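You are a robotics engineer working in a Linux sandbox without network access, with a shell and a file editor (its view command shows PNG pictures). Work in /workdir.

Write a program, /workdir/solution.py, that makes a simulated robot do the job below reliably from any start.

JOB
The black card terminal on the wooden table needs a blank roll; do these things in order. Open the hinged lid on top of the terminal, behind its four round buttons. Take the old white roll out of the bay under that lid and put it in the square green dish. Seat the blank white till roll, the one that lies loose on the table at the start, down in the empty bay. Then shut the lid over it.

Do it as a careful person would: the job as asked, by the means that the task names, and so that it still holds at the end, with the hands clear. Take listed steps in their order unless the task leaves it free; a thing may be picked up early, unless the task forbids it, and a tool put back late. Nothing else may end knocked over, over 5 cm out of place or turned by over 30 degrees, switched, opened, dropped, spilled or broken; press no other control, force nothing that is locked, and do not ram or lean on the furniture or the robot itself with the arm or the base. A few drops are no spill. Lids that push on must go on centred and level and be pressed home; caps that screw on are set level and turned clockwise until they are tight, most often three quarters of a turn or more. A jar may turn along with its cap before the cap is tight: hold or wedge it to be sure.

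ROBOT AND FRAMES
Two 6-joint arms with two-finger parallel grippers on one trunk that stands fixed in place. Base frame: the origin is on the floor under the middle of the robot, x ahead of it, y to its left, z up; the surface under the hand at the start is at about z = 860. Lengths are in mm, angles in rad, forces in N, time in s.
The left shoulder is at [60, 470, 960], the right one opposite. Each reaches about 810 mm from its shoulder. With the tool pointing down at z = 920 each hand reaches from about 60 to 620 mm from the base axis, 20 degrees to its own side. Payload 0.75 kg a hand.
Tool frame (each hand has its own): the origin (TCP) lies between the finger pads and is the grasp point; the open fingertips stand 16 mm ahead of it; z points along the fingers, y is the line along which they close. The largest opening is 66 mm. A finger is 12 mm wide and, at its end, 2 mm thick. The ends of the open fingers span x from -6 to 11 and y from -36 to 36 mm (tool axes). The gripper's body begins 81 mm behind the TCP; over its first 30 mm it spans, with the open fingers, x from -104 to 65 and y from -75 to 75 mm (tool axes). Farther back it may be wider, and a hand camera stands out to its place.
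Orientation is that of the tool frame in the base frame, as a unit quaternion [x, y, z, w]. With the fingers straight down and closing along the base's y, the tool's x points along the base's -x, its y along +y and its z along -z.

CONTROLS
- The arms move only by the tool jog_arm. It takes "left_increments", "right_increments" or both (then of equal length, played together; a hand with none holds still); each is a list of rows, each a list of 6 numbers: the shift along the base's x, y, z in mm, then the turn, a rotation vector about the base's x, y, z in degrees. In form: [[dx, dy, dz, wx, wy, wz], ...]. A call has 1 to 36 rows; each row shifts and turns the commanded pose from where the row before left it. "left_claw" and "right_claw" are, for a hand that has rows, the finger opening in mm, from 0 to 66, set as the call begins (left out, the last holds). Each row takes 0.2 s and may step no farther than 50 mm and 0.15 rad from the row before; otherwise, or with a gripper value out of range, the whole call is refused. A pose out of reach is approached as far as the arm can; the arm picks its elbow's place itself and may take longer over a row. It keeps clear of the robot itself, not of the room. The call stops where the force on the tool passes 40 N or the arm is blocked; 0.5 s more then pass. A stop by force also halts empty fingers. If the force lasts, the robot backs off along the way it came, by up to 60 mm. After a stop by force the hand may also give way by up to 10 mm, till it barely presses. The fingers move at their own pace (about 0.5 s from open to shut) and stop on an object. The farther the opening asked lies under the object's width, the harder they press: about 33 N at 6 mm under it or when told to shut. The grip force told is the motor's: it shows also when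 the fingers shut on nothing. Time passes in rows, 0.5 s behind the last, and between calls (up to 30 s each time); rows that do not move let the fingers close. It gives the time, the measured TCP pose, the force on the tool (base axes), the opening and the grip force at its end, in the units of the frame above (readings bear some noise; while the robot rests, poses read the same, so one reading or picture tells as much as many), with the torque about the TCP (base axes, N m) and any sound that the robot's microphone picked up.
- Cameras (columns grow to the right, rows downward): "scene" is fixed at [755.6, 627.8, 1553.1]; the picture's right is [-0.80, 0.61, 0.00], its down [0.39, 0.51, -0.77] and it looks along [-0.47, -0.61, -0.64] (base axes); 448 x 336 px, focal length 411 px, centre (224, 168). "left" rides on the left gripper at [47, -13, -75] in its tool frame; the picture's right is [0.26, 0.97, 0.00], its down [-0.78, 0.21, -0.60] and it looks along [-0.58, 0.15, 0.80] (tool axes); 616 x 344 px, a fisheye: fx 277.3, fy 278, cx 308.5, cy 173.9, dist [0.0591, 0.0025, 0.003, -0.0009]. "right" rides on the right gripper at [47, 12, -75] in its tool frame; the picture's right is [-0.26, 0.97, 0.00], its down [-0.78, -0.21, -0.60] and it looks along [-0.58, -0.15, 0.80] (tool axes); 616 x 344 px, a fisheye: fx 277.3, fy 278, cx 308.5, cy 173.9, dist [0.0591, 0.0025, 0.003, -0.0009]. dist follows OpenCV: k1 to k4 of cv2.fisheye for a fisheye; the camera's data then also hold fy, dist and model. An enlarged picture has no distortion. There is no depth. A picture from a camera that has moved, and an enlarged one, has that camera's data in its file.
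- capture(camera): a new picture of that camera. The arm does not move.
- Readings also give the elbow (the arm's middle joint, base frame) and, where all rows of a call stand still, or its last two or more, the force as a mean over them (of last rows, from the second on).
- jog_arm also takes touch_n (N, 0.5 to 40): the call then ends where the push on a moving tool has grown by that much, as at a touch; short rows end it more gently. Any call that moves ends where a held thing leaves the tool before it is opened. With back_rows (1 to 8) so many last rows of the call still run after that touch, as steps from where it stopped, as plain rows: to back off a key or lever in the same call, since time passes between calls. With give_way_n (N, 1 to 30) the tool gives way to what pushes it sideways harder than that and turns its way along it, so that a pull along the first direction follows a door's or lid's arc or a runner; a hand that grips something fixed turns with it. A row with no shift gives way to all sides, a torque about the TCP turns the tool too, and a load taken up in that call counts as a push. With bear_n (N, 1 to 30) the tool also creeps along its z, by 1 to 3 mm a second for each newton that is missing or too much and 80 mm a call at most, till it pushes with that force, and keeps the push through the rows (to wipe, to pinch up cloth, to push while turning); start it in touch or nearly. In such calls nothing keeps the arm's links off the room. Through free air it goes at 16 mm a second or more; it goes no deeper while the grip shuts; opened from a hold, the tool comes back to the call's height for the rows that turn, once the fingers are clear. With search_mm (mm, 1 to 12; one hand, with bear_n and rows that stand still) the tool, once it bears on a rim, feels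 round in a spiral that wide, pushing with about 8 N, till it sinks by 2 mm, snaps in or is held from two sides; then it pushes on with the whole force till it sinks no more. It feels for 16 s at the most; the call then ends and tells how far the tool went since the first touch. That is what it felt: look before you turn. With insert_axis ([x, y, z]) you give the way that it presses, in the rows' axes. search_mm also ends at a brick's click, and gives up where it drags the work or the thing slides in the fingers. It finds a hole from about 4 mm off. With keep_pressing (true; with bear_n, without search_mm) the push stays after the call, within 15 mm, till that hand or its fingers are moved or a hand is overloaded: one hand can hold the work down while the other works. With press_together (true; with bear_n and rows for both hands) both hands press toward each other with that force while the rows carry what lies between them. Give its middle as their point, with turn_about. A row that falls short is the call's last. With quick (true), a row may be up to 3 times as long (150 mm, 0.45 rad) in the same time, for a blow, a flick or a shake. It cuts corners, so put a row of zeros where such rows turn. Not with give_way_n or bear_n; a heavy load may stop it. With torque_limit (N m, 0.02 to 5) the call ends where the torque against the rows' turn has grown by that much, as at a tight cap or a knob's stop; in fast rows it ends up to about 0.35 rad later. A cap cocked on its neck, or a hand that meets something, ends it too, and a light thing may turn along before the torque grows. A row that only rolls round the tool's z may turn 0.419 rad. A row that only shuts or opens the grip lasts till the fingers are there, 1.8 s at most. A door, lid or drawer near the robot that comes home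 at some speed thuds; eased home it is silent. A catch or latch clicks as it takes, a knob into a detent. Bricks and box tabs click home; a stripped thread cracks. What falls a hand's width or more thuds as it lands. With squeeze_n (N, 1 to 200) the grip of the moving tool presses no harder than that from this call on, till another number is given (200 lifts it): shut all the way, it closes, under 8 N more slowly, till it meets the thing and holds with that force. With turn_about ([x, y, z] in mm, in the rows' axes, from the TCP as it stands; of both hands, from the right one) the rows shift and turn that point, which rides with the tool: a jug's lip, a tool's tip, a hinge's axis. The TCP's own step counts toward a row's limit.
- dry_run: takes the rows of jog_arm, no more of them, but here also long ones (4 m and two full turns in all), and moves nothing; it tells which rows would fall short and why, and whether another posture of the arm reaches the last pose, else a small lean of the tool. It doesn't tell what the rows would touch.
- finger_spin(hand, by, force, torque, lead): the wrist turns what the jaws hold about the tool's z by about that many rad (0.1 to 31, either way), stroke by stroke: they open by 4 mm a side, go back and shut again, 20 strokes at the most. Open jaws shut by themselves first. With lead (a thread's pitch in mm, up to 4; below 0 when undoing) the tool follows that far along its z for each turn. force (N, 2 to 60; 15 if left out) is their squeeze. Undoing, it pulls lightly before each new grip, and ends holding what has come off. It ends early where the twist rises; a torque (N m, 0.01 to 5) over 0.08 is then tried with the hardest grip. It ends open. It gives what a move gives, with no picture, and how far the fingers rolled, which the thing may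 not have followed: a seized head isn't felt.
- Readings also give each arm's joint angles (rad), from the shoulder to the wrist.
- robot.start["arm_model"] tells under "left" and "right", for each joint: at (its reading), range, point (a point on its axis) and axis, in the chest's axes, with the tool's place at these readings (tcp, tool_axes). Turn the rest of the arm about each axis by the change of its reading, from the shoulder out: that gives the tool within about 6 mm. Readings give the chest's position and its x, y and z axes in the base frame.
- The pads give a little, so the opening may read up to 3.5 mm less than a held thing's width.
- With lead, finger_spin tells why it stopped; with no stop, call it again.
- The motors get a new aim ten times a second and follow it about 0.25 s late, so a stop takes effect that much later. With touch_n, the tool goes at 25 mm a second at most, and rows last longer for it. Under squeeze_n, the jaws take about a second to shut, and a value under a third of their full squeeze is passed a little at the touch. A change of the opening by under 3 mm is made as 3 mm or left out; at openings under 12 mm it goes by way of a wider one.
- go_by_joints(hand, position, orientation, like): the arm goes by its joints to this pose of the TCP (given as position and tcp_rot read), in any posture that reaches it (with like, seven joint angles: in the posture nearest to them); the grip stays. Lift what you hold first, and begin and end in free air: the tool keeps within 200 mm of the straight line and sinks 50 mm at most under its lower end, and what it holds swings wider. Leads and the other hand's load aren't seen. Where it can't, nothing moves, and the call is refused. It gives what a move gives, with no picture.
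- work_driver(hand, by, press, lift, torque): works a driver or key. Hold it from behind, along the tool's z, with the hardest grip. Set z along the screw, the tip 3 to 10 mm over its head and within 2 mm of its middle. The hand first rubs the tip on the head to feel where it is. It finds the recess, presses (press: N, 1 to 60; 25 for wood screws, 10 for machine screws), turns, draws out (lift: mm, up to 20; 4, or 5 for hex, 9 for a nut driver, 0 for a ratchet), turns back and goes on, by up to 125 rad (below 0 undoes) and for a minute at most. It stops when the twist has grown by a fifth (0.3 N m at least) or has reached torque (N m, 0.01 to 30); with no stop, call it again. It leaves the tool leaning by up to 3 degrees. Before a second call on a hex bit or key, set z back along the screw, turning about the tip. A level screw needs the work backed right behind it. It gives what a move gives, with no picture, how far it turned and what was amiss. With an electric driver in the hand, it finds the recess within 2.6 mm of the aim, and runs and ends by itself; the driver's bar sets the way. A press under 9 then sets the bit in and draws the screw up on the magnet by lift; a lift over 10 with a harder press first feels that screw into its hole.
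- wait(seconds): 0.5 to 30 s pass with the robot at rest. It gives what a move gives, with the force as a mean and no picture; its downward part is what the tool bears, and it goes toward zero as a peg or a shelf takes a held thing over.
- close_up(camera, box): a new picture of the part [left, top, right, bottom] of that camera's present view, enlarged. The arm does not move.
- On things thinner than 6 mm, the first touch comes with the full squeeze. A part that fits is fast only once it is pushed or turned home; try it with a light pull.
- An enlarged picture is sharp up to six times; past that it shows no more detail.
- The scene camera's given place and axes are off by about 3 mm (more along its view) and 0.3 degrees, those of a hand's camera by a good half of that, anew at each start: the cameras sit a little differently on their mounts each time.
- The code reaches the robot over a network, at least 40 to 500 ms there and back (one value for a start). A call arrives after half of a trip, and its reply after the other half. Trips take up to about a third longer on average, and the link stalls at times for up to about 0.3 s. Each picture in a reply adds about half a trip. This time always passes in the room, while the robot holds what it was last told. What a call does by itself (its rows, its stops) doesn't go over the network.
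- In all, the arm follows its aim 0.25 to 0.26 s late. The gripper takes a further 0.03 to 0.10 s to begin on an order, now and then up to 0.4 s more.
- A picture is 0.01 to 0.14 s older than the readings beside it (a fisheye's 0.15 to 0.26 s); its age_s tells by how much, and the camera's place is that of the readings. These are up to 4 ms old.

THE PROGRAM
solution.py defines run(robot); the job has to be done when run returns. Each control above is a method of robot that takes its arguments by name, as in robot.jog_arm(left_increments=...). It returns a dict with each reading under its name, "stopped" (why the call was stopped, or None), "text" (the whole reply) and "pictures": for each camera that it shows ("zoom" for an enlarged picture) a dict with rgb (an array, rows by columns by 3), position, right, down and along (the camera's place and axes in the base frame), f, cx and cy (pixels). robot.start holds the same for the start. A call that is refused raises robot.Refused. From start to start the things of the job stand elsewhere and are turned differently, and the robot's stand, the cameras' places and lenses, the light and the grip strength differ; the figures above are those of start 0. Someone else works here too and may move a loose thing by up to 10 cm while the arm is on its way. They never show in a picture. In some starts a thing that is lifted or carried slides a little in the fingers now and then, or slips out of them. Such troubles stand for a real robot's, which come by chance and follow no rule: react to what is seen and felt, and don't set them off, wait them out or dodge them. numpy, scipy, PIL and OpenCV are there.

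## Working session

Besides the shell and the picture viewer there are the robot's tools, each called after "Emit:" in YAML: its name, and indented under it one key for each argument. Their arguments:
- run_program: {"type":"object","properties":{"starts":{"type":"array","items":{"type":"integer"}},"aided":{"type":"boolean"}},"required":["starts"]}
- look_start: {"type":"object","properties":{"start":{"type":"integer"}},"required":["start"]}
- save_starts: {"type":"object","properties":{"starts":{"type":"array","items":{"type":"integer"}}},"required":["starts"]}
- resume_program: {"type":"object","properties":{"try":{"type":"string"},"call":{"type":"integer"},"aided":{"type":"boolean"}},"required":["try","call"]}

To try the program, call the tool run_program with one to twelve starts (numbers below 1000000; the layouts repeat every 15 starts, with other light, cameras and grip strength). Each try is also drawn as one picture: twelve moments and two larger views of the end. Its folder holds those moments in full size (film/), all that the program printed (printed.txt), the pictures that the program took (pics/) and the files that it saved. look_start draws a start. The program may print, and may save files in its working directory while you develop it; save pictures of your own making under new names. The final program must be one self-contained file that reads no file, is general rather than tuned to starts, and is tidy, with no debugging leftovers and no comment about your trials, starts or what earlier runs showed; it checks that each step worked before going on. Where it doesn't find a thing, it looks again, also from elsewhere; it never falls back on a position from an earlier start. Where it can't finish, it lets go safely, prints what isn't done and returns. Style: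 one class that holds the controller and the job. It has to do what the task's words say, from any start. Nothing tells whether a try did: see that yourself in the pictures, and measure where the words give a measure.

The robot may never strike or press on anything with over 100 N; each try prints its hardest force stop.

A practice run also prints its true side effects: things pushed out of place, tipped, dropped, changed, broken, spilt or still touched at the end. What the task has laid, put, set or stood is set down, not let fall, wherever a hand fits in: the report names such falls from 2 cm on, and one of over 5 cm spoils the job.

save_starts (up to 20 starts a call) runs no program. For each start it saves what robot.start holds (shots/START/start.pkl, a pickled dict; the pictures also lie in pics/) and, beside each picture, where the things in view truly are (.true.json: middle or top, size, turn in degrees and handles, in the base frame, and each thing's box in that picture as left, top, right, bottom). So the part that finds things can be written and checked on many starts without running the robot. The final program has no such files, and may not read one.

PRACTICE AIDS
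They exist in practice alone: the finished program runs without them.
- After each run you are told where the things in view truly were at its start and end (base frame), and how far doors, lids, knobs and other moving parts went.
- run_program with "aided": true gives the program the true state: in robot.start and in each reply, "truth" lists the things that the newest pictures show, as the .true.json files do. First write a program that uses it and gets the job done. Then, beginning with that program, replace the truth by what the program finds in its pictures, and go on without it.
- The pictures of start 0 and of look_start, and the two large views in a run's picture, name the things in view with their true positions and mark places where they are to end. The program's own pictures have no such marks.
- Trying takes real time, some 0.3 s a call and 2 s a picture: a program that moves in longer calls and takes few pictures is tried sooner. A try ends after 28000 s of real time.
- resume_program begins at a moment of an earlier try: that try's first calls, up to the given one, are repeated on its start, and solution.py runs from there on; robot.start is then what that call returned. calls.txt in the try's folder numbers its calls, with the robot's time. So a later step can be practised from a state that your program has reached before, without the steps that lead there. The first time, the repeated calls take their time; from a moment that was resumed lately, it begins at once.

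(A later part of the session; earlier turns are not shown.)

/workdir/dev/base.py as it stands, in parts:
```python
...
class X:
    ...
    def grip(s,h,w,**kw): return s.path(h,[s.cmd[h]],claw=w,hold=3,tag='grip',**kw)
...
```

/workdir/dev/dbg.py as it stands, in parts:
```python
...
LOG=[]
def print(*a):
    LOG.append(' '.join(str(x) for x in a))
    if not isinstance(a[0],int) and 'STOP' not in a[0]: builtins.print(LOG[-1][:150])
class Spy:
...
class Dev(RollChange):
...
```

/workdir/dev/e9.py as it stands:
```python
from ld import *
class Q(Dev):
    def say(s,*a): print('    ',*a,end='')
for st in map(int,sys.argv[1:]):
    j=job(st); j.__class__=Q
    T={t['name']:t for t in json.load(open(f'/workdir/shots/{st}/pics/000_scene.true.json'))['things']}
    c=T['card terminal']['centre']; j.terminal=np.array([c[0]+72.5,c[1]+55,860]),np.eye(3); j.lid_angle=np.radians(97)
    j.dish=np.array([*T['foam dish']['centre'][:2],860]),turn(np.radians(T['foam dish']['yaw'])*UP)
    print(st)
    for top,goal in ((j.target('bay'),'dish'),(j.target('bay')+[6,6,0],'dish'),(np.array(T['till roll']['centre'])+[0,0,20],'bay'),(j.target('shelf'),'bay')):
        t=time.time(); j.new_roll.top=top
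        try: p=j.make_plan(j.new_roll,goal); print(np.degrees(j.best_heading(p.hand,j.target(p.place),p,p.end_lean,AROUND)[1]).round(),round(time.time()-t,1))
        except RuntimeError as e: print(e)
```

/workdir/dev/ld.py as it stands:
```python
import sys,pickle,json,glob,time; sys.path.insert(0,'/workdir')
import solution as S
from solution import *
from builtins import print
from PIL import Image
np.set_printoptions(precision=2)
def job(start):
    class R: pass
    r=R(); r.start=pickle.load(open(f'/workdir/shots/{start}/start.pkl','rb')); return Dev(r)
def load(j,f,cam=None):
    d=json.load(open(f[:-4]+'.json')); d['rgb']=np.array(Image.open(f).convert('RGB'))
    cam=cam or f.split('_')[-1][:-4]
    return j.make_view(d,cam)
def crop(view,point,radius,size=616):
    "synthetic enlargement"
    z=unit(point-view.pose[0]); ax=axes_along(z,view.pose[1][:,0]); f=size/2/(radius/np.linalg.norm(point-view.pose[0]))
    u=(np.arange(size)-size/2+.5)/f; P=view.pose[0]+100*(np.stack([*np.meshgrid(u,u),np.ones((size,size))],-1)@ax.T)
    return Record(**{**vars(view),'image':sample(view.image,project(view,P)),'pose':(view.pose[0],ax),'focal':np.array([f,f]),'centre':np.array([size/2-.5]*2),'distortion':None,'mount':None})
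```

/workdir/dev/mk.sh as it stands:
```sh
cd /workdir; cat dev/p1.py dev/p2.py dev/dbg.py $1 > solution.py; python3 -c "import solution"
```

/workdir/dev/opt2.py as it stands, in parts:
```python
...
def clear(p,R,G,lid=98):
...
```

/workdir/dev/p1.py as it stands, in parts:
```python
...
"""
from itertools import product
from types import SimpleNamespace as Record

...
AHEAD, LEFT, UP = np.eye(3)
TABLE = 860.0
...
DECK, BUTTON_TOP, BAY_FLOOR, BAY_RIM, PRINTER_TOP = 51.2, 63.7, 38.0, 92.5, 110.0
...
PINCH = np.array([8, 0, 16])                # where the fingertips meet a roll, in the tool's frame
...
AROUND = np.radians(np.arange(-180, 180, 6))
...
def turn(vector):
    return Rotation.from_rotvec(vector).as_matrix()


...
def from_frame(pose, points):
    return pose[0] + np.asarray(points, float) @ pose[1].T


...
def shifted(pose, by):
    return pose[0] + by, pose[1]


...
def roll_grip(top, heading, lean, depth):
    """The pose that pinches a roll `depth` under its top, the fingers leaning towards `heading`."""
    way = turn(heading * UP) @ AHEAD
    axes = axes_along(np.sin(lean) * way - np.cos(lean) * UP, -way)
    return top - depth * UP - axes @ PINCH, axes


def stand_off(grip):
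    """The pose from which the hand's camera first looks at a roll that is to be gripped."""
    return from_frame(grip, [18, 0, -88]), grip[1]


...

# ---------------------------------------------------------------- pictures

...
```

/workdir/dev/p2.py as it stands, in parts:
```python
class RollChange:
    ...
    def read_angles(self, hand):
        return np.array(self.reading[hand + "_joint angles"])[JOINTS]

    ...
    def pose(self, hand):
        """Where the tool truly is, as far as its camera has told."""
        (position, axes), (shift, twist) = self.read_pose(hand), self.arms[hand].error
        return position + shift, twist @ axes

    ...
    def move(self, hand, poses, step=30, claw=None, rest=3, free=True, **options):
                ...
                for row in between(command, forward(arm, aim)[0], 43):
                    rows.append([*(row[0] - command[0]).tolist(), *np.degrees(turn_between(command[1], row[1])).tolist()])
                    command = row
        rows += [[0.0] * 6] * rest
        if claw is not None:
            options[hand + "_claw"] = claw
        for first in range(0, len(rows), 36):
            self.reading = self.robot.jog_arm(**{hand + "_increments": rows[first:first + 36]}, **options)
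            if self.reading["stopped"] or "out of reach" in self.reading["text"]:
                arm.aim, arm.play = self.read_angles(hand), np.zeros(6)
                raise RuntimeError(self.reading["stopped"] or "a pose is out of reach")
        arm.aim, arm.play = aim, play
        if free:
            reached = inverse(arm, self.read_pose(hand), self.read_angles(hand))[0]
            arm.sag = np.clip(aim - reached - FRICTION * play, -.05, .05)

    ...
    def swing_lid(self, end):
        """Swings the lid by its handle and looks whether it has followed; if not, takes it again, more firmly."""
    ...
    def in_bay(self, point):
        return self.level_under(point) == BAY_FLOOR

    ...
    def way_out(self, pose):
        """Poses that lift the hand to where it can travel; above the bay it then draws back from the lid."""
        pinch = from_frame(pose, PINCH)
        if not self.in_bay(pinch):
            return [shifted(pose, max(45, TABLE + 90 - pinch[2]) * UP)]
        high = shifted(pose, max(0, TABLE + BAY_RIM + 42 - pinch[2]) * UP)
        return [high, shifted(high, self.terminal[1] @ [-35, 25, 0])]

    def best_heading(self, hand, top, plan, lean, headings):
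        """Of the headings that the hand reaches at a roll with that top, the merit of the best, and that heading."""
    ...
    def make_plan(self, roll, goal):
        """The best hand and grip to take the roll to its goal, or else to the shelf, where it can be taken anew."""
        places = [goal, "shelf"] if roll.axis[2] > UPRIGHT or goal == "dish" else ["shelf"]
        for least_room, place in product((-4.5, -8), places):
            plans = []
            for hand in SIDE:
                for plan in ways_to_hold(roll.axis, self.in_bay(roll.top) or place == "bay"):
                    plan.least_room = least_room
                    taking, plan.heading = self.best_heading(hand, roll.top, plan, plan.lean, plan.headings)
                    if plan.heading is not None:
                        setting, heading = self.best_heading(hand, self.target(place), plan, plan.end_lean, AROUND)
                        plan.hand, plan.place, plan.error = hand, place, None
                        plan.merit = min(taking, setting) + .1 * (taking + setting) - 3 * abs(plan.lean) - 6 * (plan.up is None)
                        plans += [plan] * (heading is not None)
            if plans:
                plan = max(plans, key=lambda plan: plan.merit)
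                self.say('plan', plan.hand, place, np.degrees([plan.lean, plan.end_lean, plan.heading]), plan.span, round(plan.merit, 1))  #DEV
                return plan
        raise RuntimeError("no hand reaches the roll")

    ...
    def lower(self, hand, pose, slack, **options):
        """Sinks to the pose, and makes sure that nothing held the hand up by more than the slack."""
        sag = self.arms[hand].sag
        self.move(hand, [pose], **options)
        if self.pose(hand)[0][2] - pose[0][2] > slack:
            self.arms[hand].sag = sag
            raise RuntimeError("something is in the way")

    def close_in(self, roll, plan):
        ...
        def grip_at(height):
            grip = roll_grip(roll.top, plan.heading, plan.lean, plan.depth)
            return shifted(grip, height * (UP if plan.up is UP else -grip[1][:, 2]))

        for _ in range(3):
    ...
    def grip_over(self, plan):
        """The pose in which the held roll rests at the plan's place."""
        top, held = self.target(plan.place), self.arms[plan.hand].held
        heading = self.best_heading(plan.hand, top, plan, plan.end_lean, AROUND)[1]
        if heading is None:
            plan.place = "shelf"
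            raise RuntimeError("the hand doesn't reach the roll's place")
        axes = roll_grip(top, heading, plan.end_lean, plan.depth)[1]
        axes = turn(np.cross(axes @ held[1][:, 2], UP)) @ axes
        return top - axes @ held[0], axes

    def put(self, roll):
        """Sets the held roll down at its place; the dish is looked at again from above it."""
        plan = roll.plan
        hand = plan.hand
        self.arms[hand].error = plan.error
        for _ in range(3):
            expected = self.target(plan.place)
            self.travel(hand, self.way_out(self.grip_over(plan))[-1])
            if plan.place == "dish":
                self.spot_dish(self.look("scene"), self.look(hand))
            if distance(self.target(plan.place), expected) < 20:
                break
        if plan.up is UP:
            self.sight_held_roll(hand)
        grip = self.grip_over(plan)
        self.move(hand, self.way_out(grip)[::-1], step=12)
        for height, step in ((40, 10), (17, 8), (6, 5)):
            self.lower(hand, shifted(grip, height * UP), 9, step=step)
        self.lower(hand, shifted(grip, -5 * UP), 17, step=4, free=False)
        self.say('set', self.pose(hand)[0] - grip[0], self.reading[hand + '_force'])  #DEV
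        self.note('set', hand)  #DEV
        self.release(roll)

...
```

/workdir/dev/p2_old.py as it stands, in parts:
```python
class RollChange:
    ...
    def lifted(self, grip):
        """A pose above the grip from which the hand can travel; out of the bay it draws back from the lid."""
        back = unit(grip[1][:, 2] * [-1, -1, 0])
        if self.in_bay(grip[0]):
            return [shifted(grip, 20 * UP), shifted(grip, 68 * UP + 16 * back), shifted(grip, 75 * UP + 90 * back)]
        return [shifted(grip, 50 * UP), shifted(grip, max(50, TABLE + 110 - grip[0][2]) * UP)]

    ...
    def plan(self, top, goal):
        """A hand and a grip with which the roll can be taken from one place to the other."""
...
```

```bash
cd /workdir; grep -h "STOP" runs/*/log.txt | grep -i reach | cut -c1-260 | head; grep -h "STOP" runs/*/log.txt | grep "arm can" | cut -c1-260 | head; python3 - <<'E'
p=open('dev/p1.py').read()
p=p.replace("from itertools import product\n","import re\nfrom itertools import product\n")
p=p.replace('''def stand_off(grip):''','''def raised(pose, height, tight):
    """The pose lifted. Out of a tight place the hand also leans back about its fingertips, which eases its reach."""
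    axes = pose[1] @ turn(-.0015 * height * tight * LEFT)
    return from_frame(pose, PINCH) + height * UP - axes @ PINCH, axes


def stand_off(grip):''')
open('dev/p1.py','w').write(p)
p=open('dev/p2.py').read()
p=p.replace("""            if self.reading["stopped"] or "out of reach" in self.reading["text"]:
""","""            shortfalls = re.findall(r"short by ([\\d.]+) mm and ([\\d.]+) rad", self.reading["text"])
            if self.reading["stopped"] or any(float(mm) > 6 or float(rad) > .08 for mm, rad in shortfalls):
""")
p=p.replace("high = shifted(pose, max(0, TABLE + BAY_RIM + 42 - pinch[2]) * UP)","high = raised(pose, max(0, TABLE + BAY_RIM + 42 - pinch[2]), True)")
p=p.replace("""            return shifted(grip, height * (UP if plan.up is UP else -grip[1][:, 2]))
""","""            if plan.up is UP:
                return raised(grip, height, self.in_bay(roll.top))
            return shifted(grip, -height * grip[1][:, 2])
""")
p=p.replace("self.lower(hand, shifted(grip, height * UP), 9, step=step)","self.lower(hand, raised(grip, height, plan.place == \"bay\"), 9, step=step)")
p=p.replace("""        heading = self.best_heading(plan.hand, top, plan, plan.end_lean, AROUND)[1]
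        if heading is None:
            plan.place = "shelf"
            raise RuntimeError("the hand doesn't reach the roll's place")
        axes = roll_grip(top, heading, plan.end_lean, plan.depth)[1]
""","""        heading = self.best_heading(plan.hand, top, plan, plan.end_lean, AROUND)[1]
        axes = roll_grip(top, plan.end_heading if heading is None else heading, plan.end_lean, plan.depth)[1]
""")
p=p.replace("setting, heading = self.best_heading(","setting, plan.end_heading = self.best_heading(")
p=p.replace("plans += [plan] * (heading is not None)","plans += [plan] * (plan.end_heading is not None)")
open('dev/p2.py','w').write(p)
E
sh dev/mk.sh; cd dev;  python3 e9.py 4 10 & python3 e9.py 0 1 > /tmp/o; wait; cat /tmp/o
```

```text
  STOP 49 None ['the arm can: row 3 (row 3: joint 3 at its end (1 is at the shoulder); short by 20.0 mm and 0.017 rad)'] [-3.2, 4.0, -4.1] [1.6, 1.8, 3.0]
  STOP 61 None ["the arm can: row 1 (row 1: the arm can't take that pose from this posture; short by 0.0 mm and 0.052 rad)"] [-2.9, 0.6, -0.8] [0.2, 1.1, -0.1]
4
     plan left dish [ 27.  27. -48.] 50.0 -3.4-36.0 1.9
     plan left dish [ 30.  30. -48.] 50.0 -5.7-36.0 1.7
     plan right bay [30. 30. 24.] 50.0 -3.50.0 1.8
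     plan right bay [30. 30. 48.] 50.0 -3.50.0 2.6
10
     plan left dish [ 27.  27. -42.] 50.0 -3.4-24.0 1.5
     plan left dish [ 30.  30. -48.] 50.0 -5.8-24.0 1.4
     plan right shelf [12. 12. 24.] 50.0 13.848.0 3.7
     plan left bay [ 27.  27. -54.] 50.0 -3.5-42.0 2.4
0
     plan left dish [ 24.  24. -42.] 50.0 -0.8-24.0 1.5
     plan left dish [33. 33.  6.] 50.0 -3.0-24.0 1.4
     plan right shelf [12. 12. 36.] 50.0 13.854.0 3.8
     plan left bay [ 24.  24. -60.] 50.0 -0.8-42.0 2.3
1
     plan left dish [ 24.  24. -42.] 50.0 -1.1-36.0 1.7
     plan left dish [33. 33.  6.] 50.0 -4.2-36.0 1.7
     plan right bay [30. 30. 30.] 50.0 -6.260.0 1.8
     plan left bay [ 24.  24. -60.] 50.0 -1.2-42.0 2.7
```

```bash
cd /workdir; sed -i 's/product((-4.5, -8), places)/product((-3.2, -8), places)/' dev/p2.py; sh dev/mk.sh; cd dev;  python3 e9.py 4 10 3 & python3 e9.py 7 1 9 > /tmp/o; wait; cat /tmp/o
```

```text
4
     plan left dish [ 27.  27. -48.] 50.0 -3.4-36.0 1.5
     plan right shelf [27. 27. 12.] 50.0 -3.048.0 2.6
     plan right bay [30. 30. 24.] 50.0 -3.50.0 1.5
     plan right bay [30. 30. 48.] 50.0 -3.50.0 2.3
10
     plan left dish [ 27.  27. -42.] 50.0 -3.4-24.0 1.4
     plan left dish [ 30.  30. -48.] 50.0 -5.8-24.0 3.7
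     plan right shelf [12. 12. 24.] 50.0 13.848.0 3.4
     plan left bay [ 27.  27. -54.] 50.0 -3.5-42.0 2.3
3
     plan left dish [ 24.  24. -42.] 50.0 -1.1-36.0 1.3
     plan left dish [33. 33.  6.] 50.0 -4.2-36.0 1.4
     plan right shelf [12. 12. 36.] 50.0 13.854.0 3.6
     plan left bay [ 24.  24. -60.] 50.0 -1.2-42.0 2.6
7
     plan left dish [ 24.  24. -42.] 50.0 -1.1-30.0 1.2
     plan left dish [33. 33.  6.] 50.0 -4.2-30.0 1.3
     plan right shelf [12. 12. 30.] 50.0 13.854.0 3.2
     plan left bay [ 24.  24. -60.] 50.0 -1.2-42.0 2.4
1
     plan left dish [ 24.  24. -42.] 50.0 -1.1-36.0 1.3
     plan left dish [33. 33.  6.] 50.0 -4.2-36.0 1.4
     plan right shelf [12. 12. 30.] 50.0 13.854.0 3.6
     plan left bay [ 24.  24. -60.] 50.0 -1.2-42.0 2.6
9
     plan left dish [ 27.  27. -48.] 50.0 -3.4-30.0 1.6
     plan right shelf [27. 27. 12.] 50.0 -3.048.0 2.8
     plan right bay [30. 30. 30.] 50.0 -3.50.0 1.7
     plan right bay [30. 30. 48.] 50.0 -3.50.0 2.5
```

Emit:
run_program:
  starts: [0,4,2]

```text
start 0: the program ran to its end; ended at 268 s after 159 calls; force stops 0; side effects: none; picture: runs/013_start0/film.png
truly, at the start (base frame, mm): card terminal lid middle [494.0, 76.0, 962.0], turned to -0.0 degrees (shut 0.0, open 100.0); foam dish middle [478.0, 286.0, 877.0], turned 92.0 degrees; till roll middle [342.0, -251.0, 880.0], turned 180.0 degrees; card terminal cancel button middle [345.0, 100.0, 921.0], slid to -0.0 (shut 0.0, open 6.0); card terminal enter button middle [345.0, 50.0, 921.0], slid to -0.0 (shut 0.0, open 6.0); card terminal hundred button middle [405.0, 100.0, 921.0], slid to -0.0 (shut 0.0, open 6.0); card terminal fifty button middle [405.0, 50.0, 921.0], slid to -0.0 (shut 0.0, open 6.0); card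 terminal middle [425.0, 20.0, 915.0], turned -90.0 degrees; card terminal cord middle [546.0, -160.0, 898.0]; card terminal plug middle [530.0, -220.0, 881.0], turned 90.0 degrees
truly, at the end (base frame, mm): card terminal lid middle [493.0, 80.0, 962.0], turned to -0.0 degrees (shut 0.0, open 100.0); till roll middle [479.0, 284.0, 884.0], turned -19.0 degrees; foam dish middle [480.0, 285.0, 877.0], turned 92.0 degrees; till roll middle [494.0, 78.0, 918.0], turned -108.0 degrees; card terminal roll bay top [496.0, 78.0, 898.0], turned -89.0 degrees; card terminal cancel button middle [344.0, 101.0, 921.0], slid to -0.0 (shut 0.0, open 6.0); card terminal enter button middle [344.0, 51.0, 921.0], slid to -0.0 (shut 0.0, open 6.0); card terminal hundred button middle [404.0, 102.0, 921.0], slid to -0.0 (shut 0.0, open 6.0); card terminal fifty button middle [404.0, 52.0, 921.0], slid to -0.0 (shut 0.0, open 6.0); marigold head middle [399.0, 450.0, 874.0], turned 90.0 degrees; card terminal middle [424.0, 22.0, 915.0], turned -89.0 degrees; card terminal plug middle [530.0, -220.0, 881.0], turned 90.0 degrees; microfibre cloth middle [439.0, -479.0, 863.0], its own corners [[613.0, -639.0, 863.0], [598.0, -317.0, 863.0], [276.0, -325.0, 861.0], [290.0, -648.0, 863.0]], 100% lying open; card terminal cord middle [546.0, -158.0, 898.0]
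truly, parts that move: card terminal lid turns from 0 (shut) to 100 (open) degrees: -0 at the start, -0 to 100 on the way, -0 at the end; card terminal cancel button slides from 0 (shut) to 6 (open) mm: -0 at the start, -0 to -0 on the way, -0 at the end; card terminal enter button slides from 0 (shut) to 6 (open) mm: -0 at the start, -0 to -0 on the way, -0 at the end; card terminal hundred button slides from 0 (shut) to 6 (open) mm: -0 at the start, -0 to -0 on the way, -0 at the end; card terminal fifty button slides from 0 (shut) to 6 (open) mm: -0 at the start, -0 to -0 on the way, -0 at the end; garland table tissue drawer slides from 0 (shut) to 330 (open) mm: 0 at the start, 0 to 0 on the way, 0 at the end; garland table hook drawer slides from 0 (shut) to 330 (open) mm: 0 at the start, 0 to 0 on the way, 0 at the end; garland table seed drawer slides from 0 (shut) to 330 (open) mm: 0 at the start, 0 to 0 on the way, 0 at the end
Done: the old roll is in the dish, the blank one is in the bay, and the lid is shut.

start 4: the program ran to its end; ended at 305 s after 171 calls; force stops 0; side effects: none; picture: runs/013_start4/film.png
truly, at the start (base frame, mm): card terminal lid middle [494.0, -23.0, 962.0], turned to -0.0 degrees (shut 0.0, open 100.0); foam dish middle [416.0, 208.0, 877.0], turned 138.0 degrees; till roll middle [316.0, -349.0, 880.0], turned 152.0 degrees; card terminal enter button middle [345.0, -50.0, 921.0], slid to -0.0 (shut 0.0, open 6.0); card terminal cancel button middle [345.0, 0.0, 921.0], slid to -0.0 (shut 0.0, open 6.0); card terminal fifty button middle [405.0, -50.0, 921.0], slid to -0.0 (shut 0.0, open 6.0); card terminal hundred button middle [405.0, 0.0, 921.0], slid to -0.0 (shut 0.0, open 6.0);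 card terminal middle [425.0, -80.0, 915.0], turned -90.0 degrees; marigold head middle [399.0, 350.0, 874.0], turned 90.0 degrees; card terminal cord middle [546.0, -260.0, 898.0]; card terminal plug middle [530.0, -320.0, 881.0], turned 90.0 degrees; marigold head middle [379.0, 440.0, 874.0], turned 140.0 degrees
truly, at the end (base frame, mm): card terminal lid middle [487.0, -12.0, 962.0], turned to -0.0 degrees (shut 0.0, open 100.0); till roll middle [416.0, 205.0, 884.0], turned 11.0 degrees; foam dish middle [419.0, 206.0, 877.0], turned 138.0 degrees; till roll middle [491.0, -13.0, 918.0], turned 135.0 degrees; card terminal enter button middle [339.0, -46.0, 921.0], slid to -0.0 (shut 0.0, open 6.0); marigold head middle [399.0, 350.0, 874.0], turned 90.0 degrees; card terminal cancel button middle [337.0, 4.0, 921.0], slid to -0.0 (shut 0.0, open 6.0); card terminal fifty button middle [399.0, -43.0, 921.0], slid to -0.0 (shut 0.0, open 6.0); marigold head middle [379.0, 440.0, 874.0], turned 140.0 degrees; card terminal middle [421.0, -72.0, 915.0], turned -87.0 degrees; card terminal hundred button middle [397.0, 7.0, 921.0], slid to -0.0 (shut 0.0, open 6.0); card terminal plug middle [530.0, -320.0, 881.0], turned 90.0 degrees; marigold head middle [400.0, 530.0, 874.0], turned -170.0 degrees
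truly, parts that move: card terminal lid turns from 0 (shut) to 100 (open) degrees: -0 at the start, -0 to 97.4 on the way, -0 at the end; card terminal enter button slides from 0 (shut) to 6 (open) mm: -0 at the start, -0 to -0 on the way, -0 at the end; card terminal cancel button slides from 0 (shut) to 6 (open) mm: -0 at the start, -0 to -0 on the way, -0 at the end; card terminal fifty button slides from 0 (shut) to 6 (open) mm: -0 at the start, -0 to -0 on the way, -0 at the end; card terminal hundred button slides from 0 (shut) to 6 (open) mm: -0 at the start, -0 to -0 on the way, -0 at the end; garland table tissue drawer slides from 0 (shut) to 330 (open) mm: 0 at the start, 0 to 0 on the way, 0 at the end; garland table hook drawer slides from 0 (shut) to 330 (open) mm: 0 at the start, 0 to 0 on the way, 0 at the end; garland table seed drawer slides from 0 (shut) to 330 (open) mm: 0 at the start, 0 to 0 on the way, 0 at the end
Trouble with the roll: stopped in row 6 (left hand): the held thing left the tool; the commanded pose is now the measured one
Trouble with the roll: stopped in row 5 (right hand): the held thing left the tool; the commanded pose is now the measured one
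  SOUND 161 heard: thud
Done: the old roll is in the dish, the blank one is in the bay, and the lid is shut.

start 2: the program ran to its end; ended at 307 s after 174 calls; force stops 0; side effects: none; picture: runs/013_start2/film.png
truly, at the start (base frame, mm): card terminal lid middle [494.0, 126.0, 962.0], turned to -0.0 degrees (shut 0.0, open 100.0); foam dish middle [425.0, 345.0, 877.0], turned 171.0 degrees; till roll middle [331.0, -123.0, 880.0], turned -168.0 degrees; card terminal cancel button middle [345.0, 150.0, 921.0], slid to -0.0 (shut 0.0, open 6.0); card terminal enter button middle [345.0, 100.0, 921.0], slid to -0.0 (shut 0.0, open 6.0); card terminal hundred button middle [405.0, 150.0, 921.0], slid to -0.0 (shut 0.0, open 6.0); card terminal fifty button middle [405.0, 100.0, 921.0], slid to -0.0 (shut 0.0, open 6.0); card terminal middle [425.0, 70.0, 915.0], turned -90.0 degrees; microfibre cloth middle [439.0, -429.0, 863.0], its own corners [[613.0, -589.0, 863.0], [598.0, -267.0, 863.0], [276.0, -275.0, 861.0], [290.0, -598.0, 863.0]], 100% lying open; marigold head middle [399.0, 500.0, 874.0], turned 90.0 degrees
truly, at the end (base frame, mm): card terminal lid middle [487.0, 137.0, 962.0], turned to -0.0 degrees (shut 0.0, open 100.0); till roll middle [426.0, 343.0, 884.0], turned -8.0 degrees; foam dish middle [427.0, 344.0, 877.0], turned 171.0 degrees; till roll middle [490.0, 134.0, 918.0], turned -108.0 degrees; card terminal cancel button middle [337.0, 153.0, 921.0], slid to -0.0 (shut 0.0, open 6.0); card terminal enter button middle [339.0, 103.0, 921.0], slid to -0.0 (shut 0.0, open 6.0); card terminal hundred button middle [396.0, 156.0, 921.0], slid to -0.0 (shut 0.0, open 6.0); card terminal fifty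 button middle [399.0, 106.0, 921.0], slid to -0.0 (shut 0.0, open 6.0); card terminal middle [420.0, 77.0, 915.0], turned -87.0 degrees; microfibre cloth middle [439.0, -429.0, 863.0], its own corners [[613.0, -589.0, 863.0], [598.0, -267.0, 863.0], [276.0, -275.0, 861.0], [290.0, -598.0, 863.0]], 100% lying open; card terminal plug middle [530.0, -170.0, 881.0], turned 91.0 degrees; marigold head middle [399.0, 500.0, 874.0], turned 90.0 degrees
truly, parts that move: card terminal lid turns from 0 (shut) to 100 (open) degrees: -0 at the start, -0 to 100 on the way, -0 at the end; card terminal cancel button slides from 0 (shut) to 6 (open) mm: -0 at the start, -0 to -0 on the way, -0 at the end; card terminal enter button slides from 0 (shut) to 6 (open) mm: -0 at the start, -0 to -0 on the way, -0 at the end; card terminal hundred button slides from 0 (shut) to 6 (open) mm: -0 at the start, -0 to -0 on the way, -0 at the end; card terminal fifty button slides from 0 (shut) to 6 (open) mm: -0 at the start, -0 to -0 on the way, -0 at the end; garland table tissue drawer slides from 0 (shut) to 330 (open) mm: 0 at the start, 0 to 0 on the way, 0 at the end; garland table hook drawer slides from 0 (shut) to 330 (open) mm: 0 at the start, 0 to 0 on the way, 0 at the end
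Trouble with the roll: stopped in row 6 (left hand): the held thing left the tool; the commanded pose is now the measured one
Trouble with the roll: stopped in row 8 (left hand): the held thing left the tool; the commanded pose is now the measured one
  SOUND 164 heard: thud
Done: the old roll is in the dish, the blank one is in the bay, and the lid is shut.
```

```bash
cd /workdir; tail -n +19 runs/013_start4/log.txt | cut -c1-170; echo; tail -n +19 runs/013_start2/log.txt| cut -c1-170
```

```text
31 spot scene 40.0 [503.4 -29.8 938. ] (array([-0.6, -0.5,  0.3]), [-0.0, 0.0, 1.0])
31 plan left dish [ 27.  27. -48.] 50.0 -3.2
33 sight left dp [ 8.2 -7.   4. ] dR [ 1.2 -0.9  0.3] [168.0, 0.98]
36 roll left [ 2.8 -0.9  2.4] [-0.01, 0.01, 1.0]
39 roll left [0.7 0.  0.1] [-0.0, -0.0, 1.0]
42 roll left [ 0.  -0.4 -0.1] [-0.0, 0.0, 1.0]
43 above [ 2.9 -1.3  4.4] [ 2.9  0.3 80.4]
46 down [ 2.3  0.1 -0.3] [17.6, -19.0, 15.0]
  STOP 48 stopped in row 6 (left hand): the held thing left the tool; the commanded pose is now the measured one [] [11.8, -12.4, 6.4] [0.9, 1.1, 0.1]
Trouble with the roll: stopped in row 6 (left hand): the held thing left the tool; the commanded pose is now the measured one
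51 terminal [503.3 -31.9 857.7] 0.1 226 0.97
52 dish [420. 200. 860.] 0.95
54 spot scene 40.0 [506.5 -29.6 938. ] (array([-0.1, -0.1,  0.1]), [0.0, 0.0, 1.0])
54 plan left dish [ 27.  27. -42.] 50.0 -3.1
56 sight left dp [ 7.9 -7.3  4.3] dR [ 1.3 -0.9  0.1] [173.0, 0.97]
59 roll left [ 2.  -1.1  2.5] [-0.01, 0.01, 1.0]
62 roll left [ 0.6 -0.3 -0.1] [-0.0, -0.0, 1.0]
65 roll left [-0.   0.1 -0.2] [-0.0, 0.0, 1.0]
66 above [-0.7  0.5 -1.2] [ 5.7  1.  80.2]
69 down [0.6 0.5 1.7] [-14.7, 15.8, -2.2]
71 lifted [-30.3  25.  142.8] F [18.5, -22.4, 4.5] w 47.9 
74 dish [422. 200. 860.] 0.61
76 held left True [-0.2  0.9  0.3] [ 0.1 -1.2 -0. ] 47.9
81 set [ 2.1 -1.1  2.4] [0.3, -2.1, 13.8]
81 set [-79.9 230.4  54.6] F [0.3, -2.1, 13.8] w 47.9 
86 terminal [503.3 -31.7 857.9] 0.1 226 0.97
87 dish [422. 196. 860.] 0.8
89 spot scene 40.0 [420.2 196.8 900. ] (array([-0.3,  0.8,  0.4]), [-0.0, 0.0, 1.0])
91 terminal [503.3 -31.9 857.7] 0.1 226 0.97
92 dish [422. 196. 860.] 0.8
94 spot scene 40.0 [ 322.7 -356.1  900. ] (array([-0. ,  0. ,  0.2]), [-0.0, 0.0, 1.0])
94 plan right bay [30. 30. 24.] 50.0 -3.3
96 sight right dp [ 3.4 -3.5  2.8] dR [ 1.  -0.8  2. ] [185.0, 0.99]
99 roll right [-2.3  2.5  0.5] [0.01, -0.01, 1.0]
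102 roll right [ 0.2  0.2 -0.2] [0.0, 0.0, 1.0]
105 roll right [-0.1 -0.1 -0.1] [-0.0, -0.0, 1.0]
106 above [-0.3  2.6 -0.5] [-183.2 -321.4   40.1]
108 down [-1.  -0.3 -0.2] [0.5, -1.6, 7.6]
  STOP 110 stopped in row 5 (right hand): the held thing left the tool; the commanded pose is now the measured one [] [0.0, 1.4, -0.4] [-1.4, 1.7, -0.9]
Trouble with the roll: stopped in row 5 (right hand): the held thing left the tool; the commanded pose is now the measured one
113 terminal [503.3 -31.7 857.9] 0.1 226 0.97
114 dish [422. 196. 860.] 0.8
116 spot scene 40.0 [ 324.1 -353.   900. ] (array([ 0.7, -0.5,  0.5]), [-0.0, 0.0, 1.0])
116 plan right bay [30. 30. 24.] 50.0 -3.6
118 sight right dp [ 2.9 -3.5  2.4] dR [ 1.1 -0.8  2. ] [190.0, 1.0]
121 roll right [-2.7  1.9  0.1] [0.01, -0.01, 1.0]
124 roll right [ 0.1  0.1 -0.2] [0.0, -0.0, 1.0]
127 roll right [-0.1  0.1  0.1] [-0.0, -0.0, 1.0]
128 above [ 0.4  0.8 -0.2] [-181.6 -319.4   40. ]
129 down [ 0.3 -1.  -0.3] [1.7, 2.8, 7.2]
131 lifted [-181.6 -318.6  112.7] F [2.1, 0.6, -13.0] w 47.9 
134 held right True [ 0.2  1.1 -0.1] [ 0.1  0.3 -0. ] 47.9
139 set [0.6 1.1 1.2] [14.1, 19.4, 15.0]
139 set [-0.5 -0.  85.5] F [14.1, 19.4, 15.0] w 47.7 
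144 terminal [503.3 -31.7 858. ] 0.1 226 0.97
145 dish [422. 196. 860.] 0.8
147 spot scene 40.0 [502.1 -28.6 938. ] (array([ 1. , -0.4,  0.4]), [-0.0, 0.0, 1.0])
149 terminal [503.3 -31.8 857.8] 0.1 226 0.97
149 lid [95.5 98. ] 0.31 0.22
149 lid state [-321.9  269.1  283.7] F [0.5, -0.3, 0.1] w 65.9 
152 sight left dp [ 1.2 -7.8 -2.8] dR [ 1.7 -0.  -1.5] [177.0, 0.92]
155 at handle [ 82.7  48.9 183.2] F [-22.6, 13.4, 1.0] w 39.9 
156 handle width 11.9
157 arc 66 [ 38.6  47.6 187.3] F [22.0, -11.1, -2.6] w 6.9 
158 arc 37 [ -0.5  49.3 167.4] F [23.5, -14.4, -5.6] w 7.0 
159 arc 8 [-29.   51.5 134.5] F [23.4, -15.0, -5.7] w 7.0 
160 arc -3 [-36.7  53.  118.6] F [4.4, -1.3, 0.1] w 7.1 
  SOUND 161 heard: thud
166 terminal [495.5 -21.5 856.6] 2.8 232 0.97
166 lid [0. 1.] 0.48 0.19
166 lid state [-310.5  274.7  280. ] F [6.5, -10.3, 8.1] w 65.9 
168 terminal [495.5 -21.5 856.6] 2.8 232 0.97
169 dish [422. 196. 860.] 0.8
171 spot scene 40.0 [419.9 197.6 900. ] (array([-0. , -0.1,  0.2]), [-0.0, 0.0, 1.0])
Done: the old roll is in the dish, the blank one is in the bay, and the lid is shut.

31 spot scene 40.0 [508.  128.5 938. ] (array([ 0.4, -0.8,  0.3]), [-0.0, -0.0, 1.0])
31 plan left dish [24. 24.  0.] 50.0 -1.2
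33 sight left dp [12.1 -4.1  0.9] dR [-0.3 -1.4 -0.1] [166.0, 0.98]
36 roll left [-0.8 -3.6  0. ] [0.01, 0.0, 1.0]
39 roll left [ 0.3  0.2 -0.7] [-0.0, -0.0, 1.0]
42 roll left [-0.2 -0.   0.2] [-0.0, 0.0, 1.0]
43 above [1.1 0.3 2.3] [-0.3 -0.3 77.6]
46 down [0.3 0.3 0.1] [3.6, -2.6, 6.4]
  STOP 48 stopped in row 6 (left hand): the held thing left the tool; the commanded pose is now the measured one [] [-3.6, 3.0, -2.5] [-0.1, -0.5, -0.8]
Trouble with the roll: stopped in row 6 (left hand): the held thing left the tool; the commanded pose is now the measured one
51 terminal [508.  124.5 862.9] -0.5 220 1.0
52 dish [436. 346. 860.] 0.95
54 spot scene 40.0 [507.1 125.  938. ] (array([ 0.2, -1.9,  1. ]), [-0.0, -0.0, 1.0])
54 plan left dish [27. 27. -6.] 50.0 0.6
56 sight left dp [12.4 -4.2  0.7] dR [-0.2 -1.5 -0.1] [176.0, 0.97]
59 roll left [-0.2 -2.2 -1. ] [0.01, 0.0, 1.0]
62 roll left [ 0.6 -0.  -0.1] [-0.0, 0.0, 1.0]
65 roll left [-0.2 -0.1  0.2] [-0.0, 0.0, 1.0]
66 above [-1.6 -1.2 -1.1] [-0.5 -3.8 77.2]
71 down [ 1.1 -0.4 -0.3] [0.7, -1.1, -6.7]
73 lifted [-38.5  21.1 151.4] F [13.5, -15.4, 1.0] w 48.5 
76 dish [435.6 340.8 860. ] 0.83
78 held left True [-1.8 -1.4 -0.7] [ 0.5  0.1 -0.3] 48.3
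83 set [ 0.9  0.  -1. ] [3.5, -0.9, 13.7]
83 set [-72.7 216.9  49.8] F [3.5, -0.9, 13.7] w 48.3 
88 terminal [508.  124.3 863.1] -0.5 220 1.0
89 dish [438. 346. 860.] 0.75
91 spot scene 40.0 [438.7 350.8 900. ] (array([-0.2, -0.4,  0.4]), [-0.0, -0.0, 1.0])
93 terminal [508.  124.5 862.9] -0.5 220 1.0
94 dish [438. 346. 860.] 0.75
96 spot scene 40.0 [ 339.7 -121.9  900. ] (array([0. , 0.1, 0.7]), [0.0, -0.0, 1.0])
96 plan left bay [ 24.  24. -66.] 50.0 -0.8
98 sight left dp [12.2 -4.   0.6] dR [-0.3 -1.5 -0.1] [179.0, 0.97]
101 roll left [ 2.6 -0.1  2.1] [-0.0, 0.0, 1.0]
104 roll left [ 0.6  0.5 -0.1] [0.0, -0.0, 1.0]
107 roll left [ 0.2 -0.   0.1] [0.0, 0.0, 1.0]
108 above [-5.6 -0.2 -4. ] [-162.7 -247.4   42. ]
111 down [ 0.1 -0.3  1.1] [3.5, -7.1, 6.2]
  STOP 113 stopped in row 8 (left hand): the held thing left the tool; the commanded pose is now the measured one [] [4.3, -8.9, 2.5] [0.2, -0.2, 0.9]
Trouble with the roll: stopped in row 8 (left hand): the held thing left the tool; the commanded pose is now the measured one
116 terminal [508.  124.7 862.7] -0.5 220 1.0
117 dish [438. 346. 860.] 0.75
119 spot scene 40.0 [ 345.2 -121.3  900. ] (array([-0.3,  0.2,  0.8]), [0.0, -0.0, 1.0])
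119 plan left bay [ 27.  27. -66.] 50.0 -1.0
121 sight left dp [12.2 -4.   0.6] dR [-0.3 -1.5 -0.1] [178.0, 0.97]
124 roll left [2.9 0.1 1.7] [-0.0, 0.0, 1.0]
127 roll left [0.4 0.4 0.1] [-0.0, -0.0, 1.0]
130 roll left [ 0.3 -0.4  0.2] [0.0, 0.0, 1.0]
131 above [-3.1 -1.6 -4.1] [-157.4 -247.1   42. ]
132 down [ 0.3  1.6 -1.7] [2.8, -7.7, 5.6]
134 lifted [-156.1 -246.1  111.9] F [-14.0, 29.2, -7.5] w 47.5 
137 held left True [-0.1 -1.5  2.2] [ 0.3  2.8 -0.2] 47.5
142 set [ 1.  -0.5 -0.8] [0.2, -2.5, 9.0]
142 set [-1.3  1.2 83.8] F [0.2, -2.5, 9.0] w 47.5 
147 terminal [508.  124.5 862.9] -0.5 220 1.0
148 dish [438. 346. 860.] 0.75
150 spot scene 40.0 [509.1 126.1 938. ] (array([-0.3,  0.2,  0.9]), [-0.0, -0.0, 1.0])
152 terminal [508.  124.5 862.9] -0.5 220 1.0
152 lid [ 97.3 100. ] 0.56 0.24
152 lid state [-329.7  109.2  288. ] F [6.2, -11.0, 7.7] w 65.9 
155 sight left dp [ 6.4 -3.  -6.2] dR [2.3 0.3 0.4] [183.0, 0.92]
158 at handle [ 87.   49.  181.5] F [-19.8, 4.1, 1.1] w 39.9 
159 handle width 13.2
160 arc 67 [ 41.1  48.2 187.6] F [21.7, -3.0, -4.6] w 7.6 
161 arc 38 [ -1.4  50.7 168.8] F [22.7, -5.6, -7.1] w 7.8 
162 arc 8 [-31.4  52.5 136.3] F [21.9, -6.3, -8.6] w 7.8 
163 arc -3 [-39.6  53.2 120.1] F [8.9, -3.1, 0.8] w 8.2 
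  SOUND 164 heard: thud
169 terminal [499.8 134.  863.3] 2.2 219 1.0
169 lid [0. 1.] 0.53 0.36
169 lid state [-320.8  113.1  276. ] F [6.4, -9.7, 9.0] w 65.9 
171 terminal [499.7 134.  863.3] 2.2 219 1.0
172 dish [439. 349. 860.] 0.74
174 spot scene 40.0 [438.5 350.4 900. ] (array([-0. , -0.2,  0.6]), [-0.0, -0.0, 1.0])
Done: the old roll is in the dish, the blank one is in the bay, and the lid is shut.
```

View /workdir/runs/013_start4/film.png

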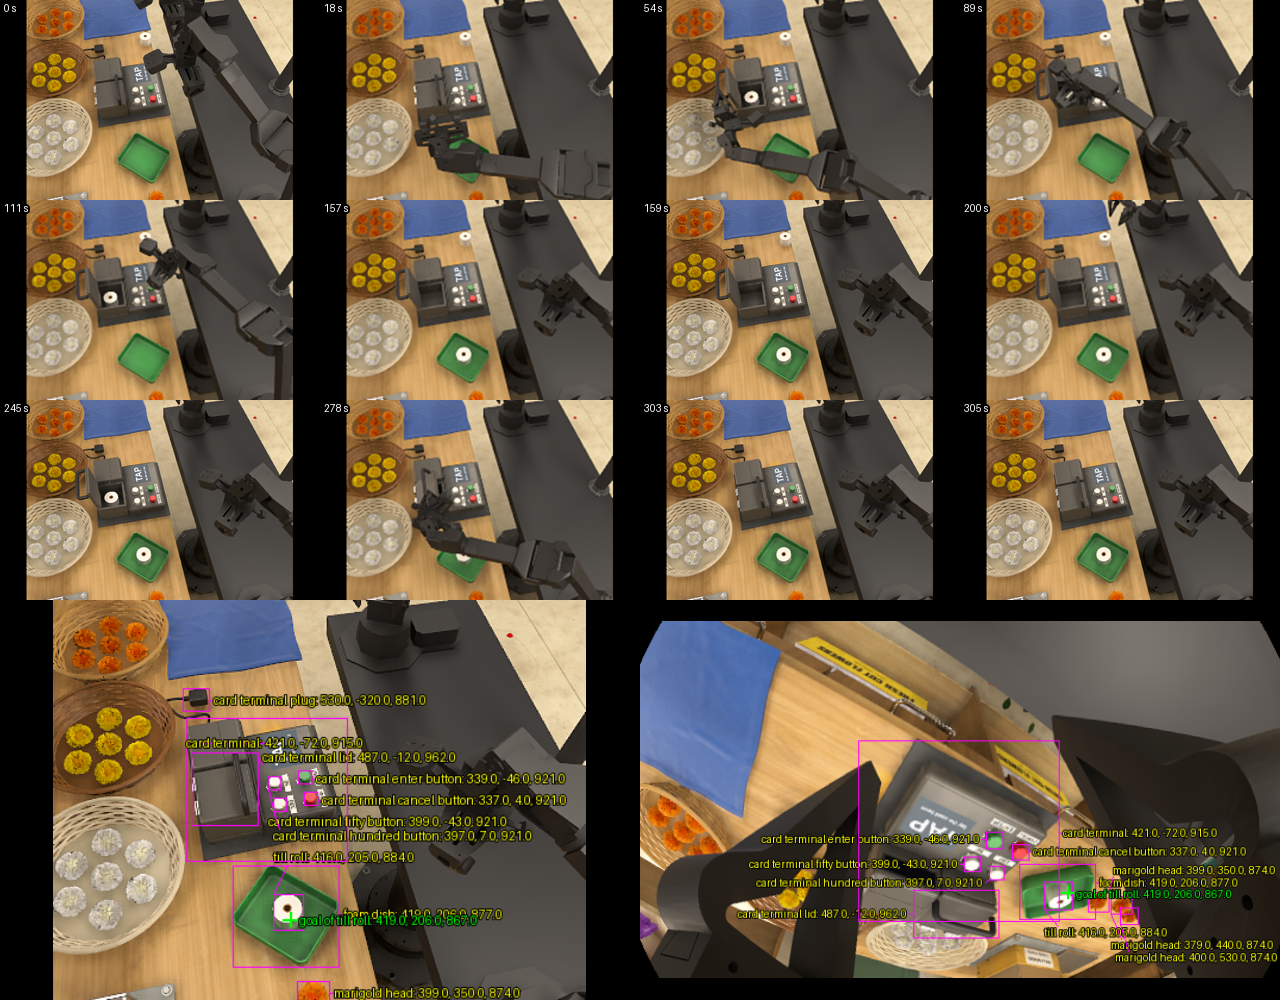

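```bash
cd /workdir; cat dev/x1.py; sed -n 140,165p runs/013_start4/calls.txt | tr '\n' ';'; grep -h -A7 "at handle" runs/013_start0/log.txt | tail -9
```

```text
def run(robot):
    r=robot.jog_arm(left_increments=[[0.0]*6]*5,left_claw=0,squeeze_n=12); builtins.print(r['left_width'],r['left_position'],robot.start['left_position'],r['left_force'])
    r=robot.jog_arm(left_increments=[[0,0,2.0,0,0,0]]*3+[[0.0]*6]*2); builtins.print(r['left_width'],r['left_position'],r['left_force'])
    r=robot.jog_arm(left_increments=[[0,0,2.0,0,0,0]]*3+[[0.0]*6]*2); builtins.print(r['left_width'],r['left_position'],r['left_force'])
    robot.capture(camera='left')
140 232.9 s jog_arm;141 237.1 s jog_arm;142 243.7 s jog_arm;143 244.0 s capture;144 244.3 s close_up;145 244.6 s capture;146 245.0 s capture;147 245.3 s close_up;148 245.5 s capture;149 245.8 s close_up;150 253.8 s jog_arm;151 254.7 s jog_arm;152 254.9 s capture;153 261.7 s jog_arm;154 263.5 s jog_arm;155 265.4 s jog_arm;156 268.6 s jog_arm;157 273.7 s jog_arm;158 278.1 s jog_arm;159 282.8 s jog_arm;160 289.4 s jog_arm;161 291.3 s jog_arm;162 293.6 s jog_arm;163 301.5 s jog_arm;164 302.4 s jog_arm;165 302.5 s capture;--
143 at handle [ 81.4  49.9 183.9] F [-19.4, 7.4, 1.3] w 40.0 
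144 handle width 13.8
145 arc 65 [ 39.4  49.9 188.3] F [18.4, -4.6, -1.1] w 9.9 
146 arc 37 [ -1.7  49.1 170.2] F [18.0, -4.7, -3.6] w 8.3 
147 arc 8 [-27.5  49.4 137. ] F [22.5, -9.1, -6.4] w 8.0 
148 arc -3 [-34.3  50.7 121. ] F [5.0, -1.2, 3.9] w 8.0 
154 terminal [490.1  76.2 857.5] 0.7 214 0.94
154 lid [0. 0.] 0.52 0.5
```

```bash
cd /workdir; python3 - <<'E'
import pickle
def mk(st):
    s=pickle.load(open(f'/workdir/shots/{st}/start.pkl','rb'))
    import numpy as np
    keep={k:v for k,v in s.items() if k not in('pictures','text','truth')}
    keep['pictures']={c:{k:(np.array(v).tolist()) for k,v in p.items() if k!='rgb'} for c,p in s['pictures'].items()}
    return repr(keep)
open('dev/mkres.py','w').write('''import sys,pickle,numpy as np
s=pickle.load(open(f'/workdir/shots/{sys.argv[1]}/start.pkl','rb'))
keep={k:v for k,v in s.items() if k not in('pictures','text','truth')}
keep['pictures']={c:{k:(np.array(v).tolist()) for k,v in p.items() if k!='rgb'} for c,p in s['pictures'].items()}
print('START0=',repr(keep))
print("""
def resumed(robot):
    spy=Spy(robot); spy.start=dict(START0)
    if 'truth' in robot.start: spy.start['truth']=1
    j=Dev(spy); j.moves=[]; j.kept=[]; LOG.clear()
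    j.reading=robot.wait(seconds=.5)
    for h,a in j.arms.items(): a.aim=j.read_angles(h)
    return j
def run(robot):
    j=resumed(robot)
    try: test(j)
    except Exception: print(traceback.format_exc()[-350:])
    pickle.dump((j.moves,j.kept),open('log.pkl','wb'))
    open('log.txt','w').write(chr(10).join(LOG)+chr(10))
""")
''')
E
python3 dev/mkres.py 4 > dev/r.py; cat >> dev/r.py <<'E'
def test(j):
    j.lid_angle=np.radians(95.5)
    old=j.note
    def note(tag,*a):
        old(tag,*a)
        if tag.startswith('arc') or tag=='at handle': j.robot.capture(camera='left'); j.robot.close_up(camera='scene',box=[100,90,260,210])
    j.note=note
    j.swing_lid(0)
E
sh dev/mk.sh dev/r.py
```

```text
(no output)
```

Emit:
resume_program:
  try: "013_start4"
  call: 147
  aided: true

```text
start 4: the program ran to its end; ended at 247 s after 1 calls; force stops 0; side effects: none; picture: runs/014_start4/film.png
truly, at the start (base frame, mm): card terminal lid middle [494.0, -23.0, 962.0], turned to -0.0 degrees (shut 0.0, open 100.0); foam dish middle [416.0, 208.0, 877.0], turned 138.0 degrees; till roll middle [316.0, -349.0, 880.0], turned 152.0 degrees; card terminal enter button middle [345.0, -50.0, 921.0], slid to -0.0 (shut 0.0, open 6.0); card terminal cancel button middle [345.0, 0.0, 921.0], slid to -0.0 (shut 0.0, open 6.0); card terminal fifty button middle [405.0, -50.0, 921.0], slid to -0.0 (shut 0.0, open 6.0); card terminal hundred button middle [405.0, 0.0, 921.0], slid to -0.0 (shut 0.0, open 6.0); card terminal middle [425.0, -80.0, 915.0], turned -90.0 degrees; marigold head middle [399.0, 350.0, 874.0], turned 90.0 degrees; card terminal cord middle [546.0, -260.0, 898.0]; card terminal plug middle [530.0, -320.0, 881.0], turned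 90.0 degrees; marigold head middle [379.0, 440.0, 874.0], turned 140.0 degrees
truly, at the end (base frame, mm): card terminal lid middle [556.0, -23.0, 1020.0], turned to 97.4 degrees (shut 0.0, open 100.0); till roll middle [416.0, 205.0, 884.0], turned 11.0 degrees; foam dish middle [419.0, 206.0, 877.0], turned 138.0 degrees; till roll middle [498.0, -24.0, 918.0], turned 133.0 degrees; card terminal roll bay top [498.0, -25.0, 898.0], turned -90.0 degrees; card terminal enter button middle [346.0, -49.0, 921.0], slid to -0.0 (shut 0.0, open 6.0); marigold head middle [399.0, 350.0, 874.0], turned 90.0 degrees; card terminal cancel button middle [346.0, 1.0, 921.0], slid to -0.0 (shut 0.0, open 6.0); card terminal fifty button middle [406.0, -50.0, 921.0], slid to -0.0 (shut 0.0, open 6.0); marigold head middle [379.0, 440.0, 874.0], turned 140.0 degrees; card terminal middle [426.0, -80.0, 915.0], turned -90.0 degrees; card terminal hundred button middle [406.0, 0.0, 921.0], slid to -0.0 (shut 0.0, open 6.0); card terminal plug middle [530.0, -320.0, 881.0], turned 90.0 degrees; card terminal cord middle [546.0, -260.0, 898.0]; marigold head middle [400.0, 530.0, 874.0], turned -170.0 degrees
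truly, parts that move: card terminal lid turns from 0 (shut) to 100 (open) degrees: -0 at the start, -0 to 97.4 on the way, 97.4 at the end; card terminal enter button slides from 0 (shut) to 6 (open) mm: -0 at the start, -0 to -0 on the way, -0 at the end; card terminal cancel button slides from 0 (shut) to 6 (open) mm: -0 at the start, -0 to -0 on the way, -0 at the end; card terminal fifty button slides from 0 (shut) to 6 (open) mm: -0 at the start, -0 to -0 on the way, -0 at the end; card terminal hundred button slides from 0 (shut) to 6 (open) mm: -0 at the start, -0 to -0 on the way, -0 at the end; garland table tissue drawer slides from 0 (shut) to 330 (open) mm: 0 at the start, 0 to 0 on the way, 0 at the end; garland table hook drawer slides from 0 (shut) to 330 (open) mm: 0 at the start, 0 to 0 on the way, 0 at the end; garland table seed drawer slides from 0 (shut) to 330 (open) mm: 0 at the start, 0 to 0 on the way, 0 at the end
ile "solution.py", line 821, in on_terminal
    return from_frame(self.terminal, point), self.terminal[1] @ axes_along(z, x_towards)
           ~~~~~~
```

```bash
cd /workdir; sed -i 's/    j.swing_lid(0)/    j.find_terminal(); j.swing_lid(0)/' dev/r.py; sh dev/mk.sh dev/r.py
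```

```text
(no output)
```

Emit:
resume_program:
  try: "013_start4"
  call: 147
  aided: true

```text
start 4: the program ran to its end; ended at 309 s after 39 calls; force stops 0; side effects: none; picture: runs/015_start4/film.png
truly, at the start (base frame, mm): card terminal lid middle [494.0, -23.0, 962.0], turned to -0.0 degrees (shut 0.0, open 100.0); foam dish middle [416.0, 208.0, 877.0], turned 138.0 degrees; till roll middle [316.0, -349.0, 880.0], turned 152.0 degrees; card terminal enter button middle [345.0, -50.0, 921.0], slid to -0.0 (shut 0.0, open 6.0); card terminal cancel button middle [345.0, 0.0, 921.0], slid to -0.0 (shut 0.0, open 6.0); card terminal fifty button middle [405.0, -50.0, 921.0], slid to -0.0 (shut 0.0, open 6.0); card terminal hundred button middle [405.0, 0.0, 921.0], slid to -0.0 (shut 0.0, open 6.0); card terminal middle [425.0, -80.0, 915.0], turned -90.0 degrees; marigold head middle [399.0, 350.0, 874.0], turned 90.0 degrees; card terminal cord middle [546.0, -260.0, 898.0]; card terminal plug middle [530.0, -320.0, 881.0], turned 90.0 degrees; marigold head middle [379.0, 440.0, 874.0], turned 140.0 degrees
truly, at the end (base frame, mm): card terminal lid middle [492.0, -18.0, 962.0], turned to -0.0 degrees (shut 0.0, open 100.0); till roll middle [416.0, 205.0, 884.0], turned 11.0 degrees; foam dish middle [419.0, 206.0, 877.0], turned 138.0 degrees; card terminal enter button middle [343.0, -47.0, 921.0], slid to -0.0 (shut 0.0, open 6.0); marigold head middle [399.0, 350.0, 874.0], turned 90.0 degrees; card terminal cancel button middle [342.0, 3.0, 921.0], slid to -0.0 (shut 0.0, open 6.0); card terminal fifty button middle [403.0, -46.0, 921.0], slid to -0.0 (shut 0.0, open 6.0); marigold head middle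 [379.0, 440.0, 874.0], turned 140.0 degrees; card terminal middle [424.0, -76.0, 915.0], turned -89.0 degrees; card terminal hundred button middle [402.0, 4.0, 921.0], slid to -0.0 (shut 0.0, open 6.0); marigold head middle [400.0, 530.0, 874.0], turned -170.0 degrees; card terminal plug middle [530.0, -320.0, 881.0], turned 90.0 degrees
truly, parts that move: card terminal lid turns from 0 (shut) to 100 (open) degrees: -0 at the start, -0 to 97.5 on the way, -0 at the end; card terminal enter button slides from 0 (shut) to 6 (open) mm: -0 at the start, -0 to -0 on the way, -0 at the end; card terminal cancel button slides from 0 (shut) to 6 (open) mm: -0 at the start, -0 to -0 on the way, -0 at the end; card terminal fifty button slides from 0 (shut) to 6 (open) mm: -0 at the start, -0 to -0 on the way, -0 at the end; card terminal hundred button slides from 0 (shut) to 6 (open) mm: -0 at the start, -0 to -0 on the way, -0 at the end; garland table tissue drawer slides from 0 (shut) to 330 (open) mm: 0 at the start, 0 to 0 on the way, 0 at the end
```

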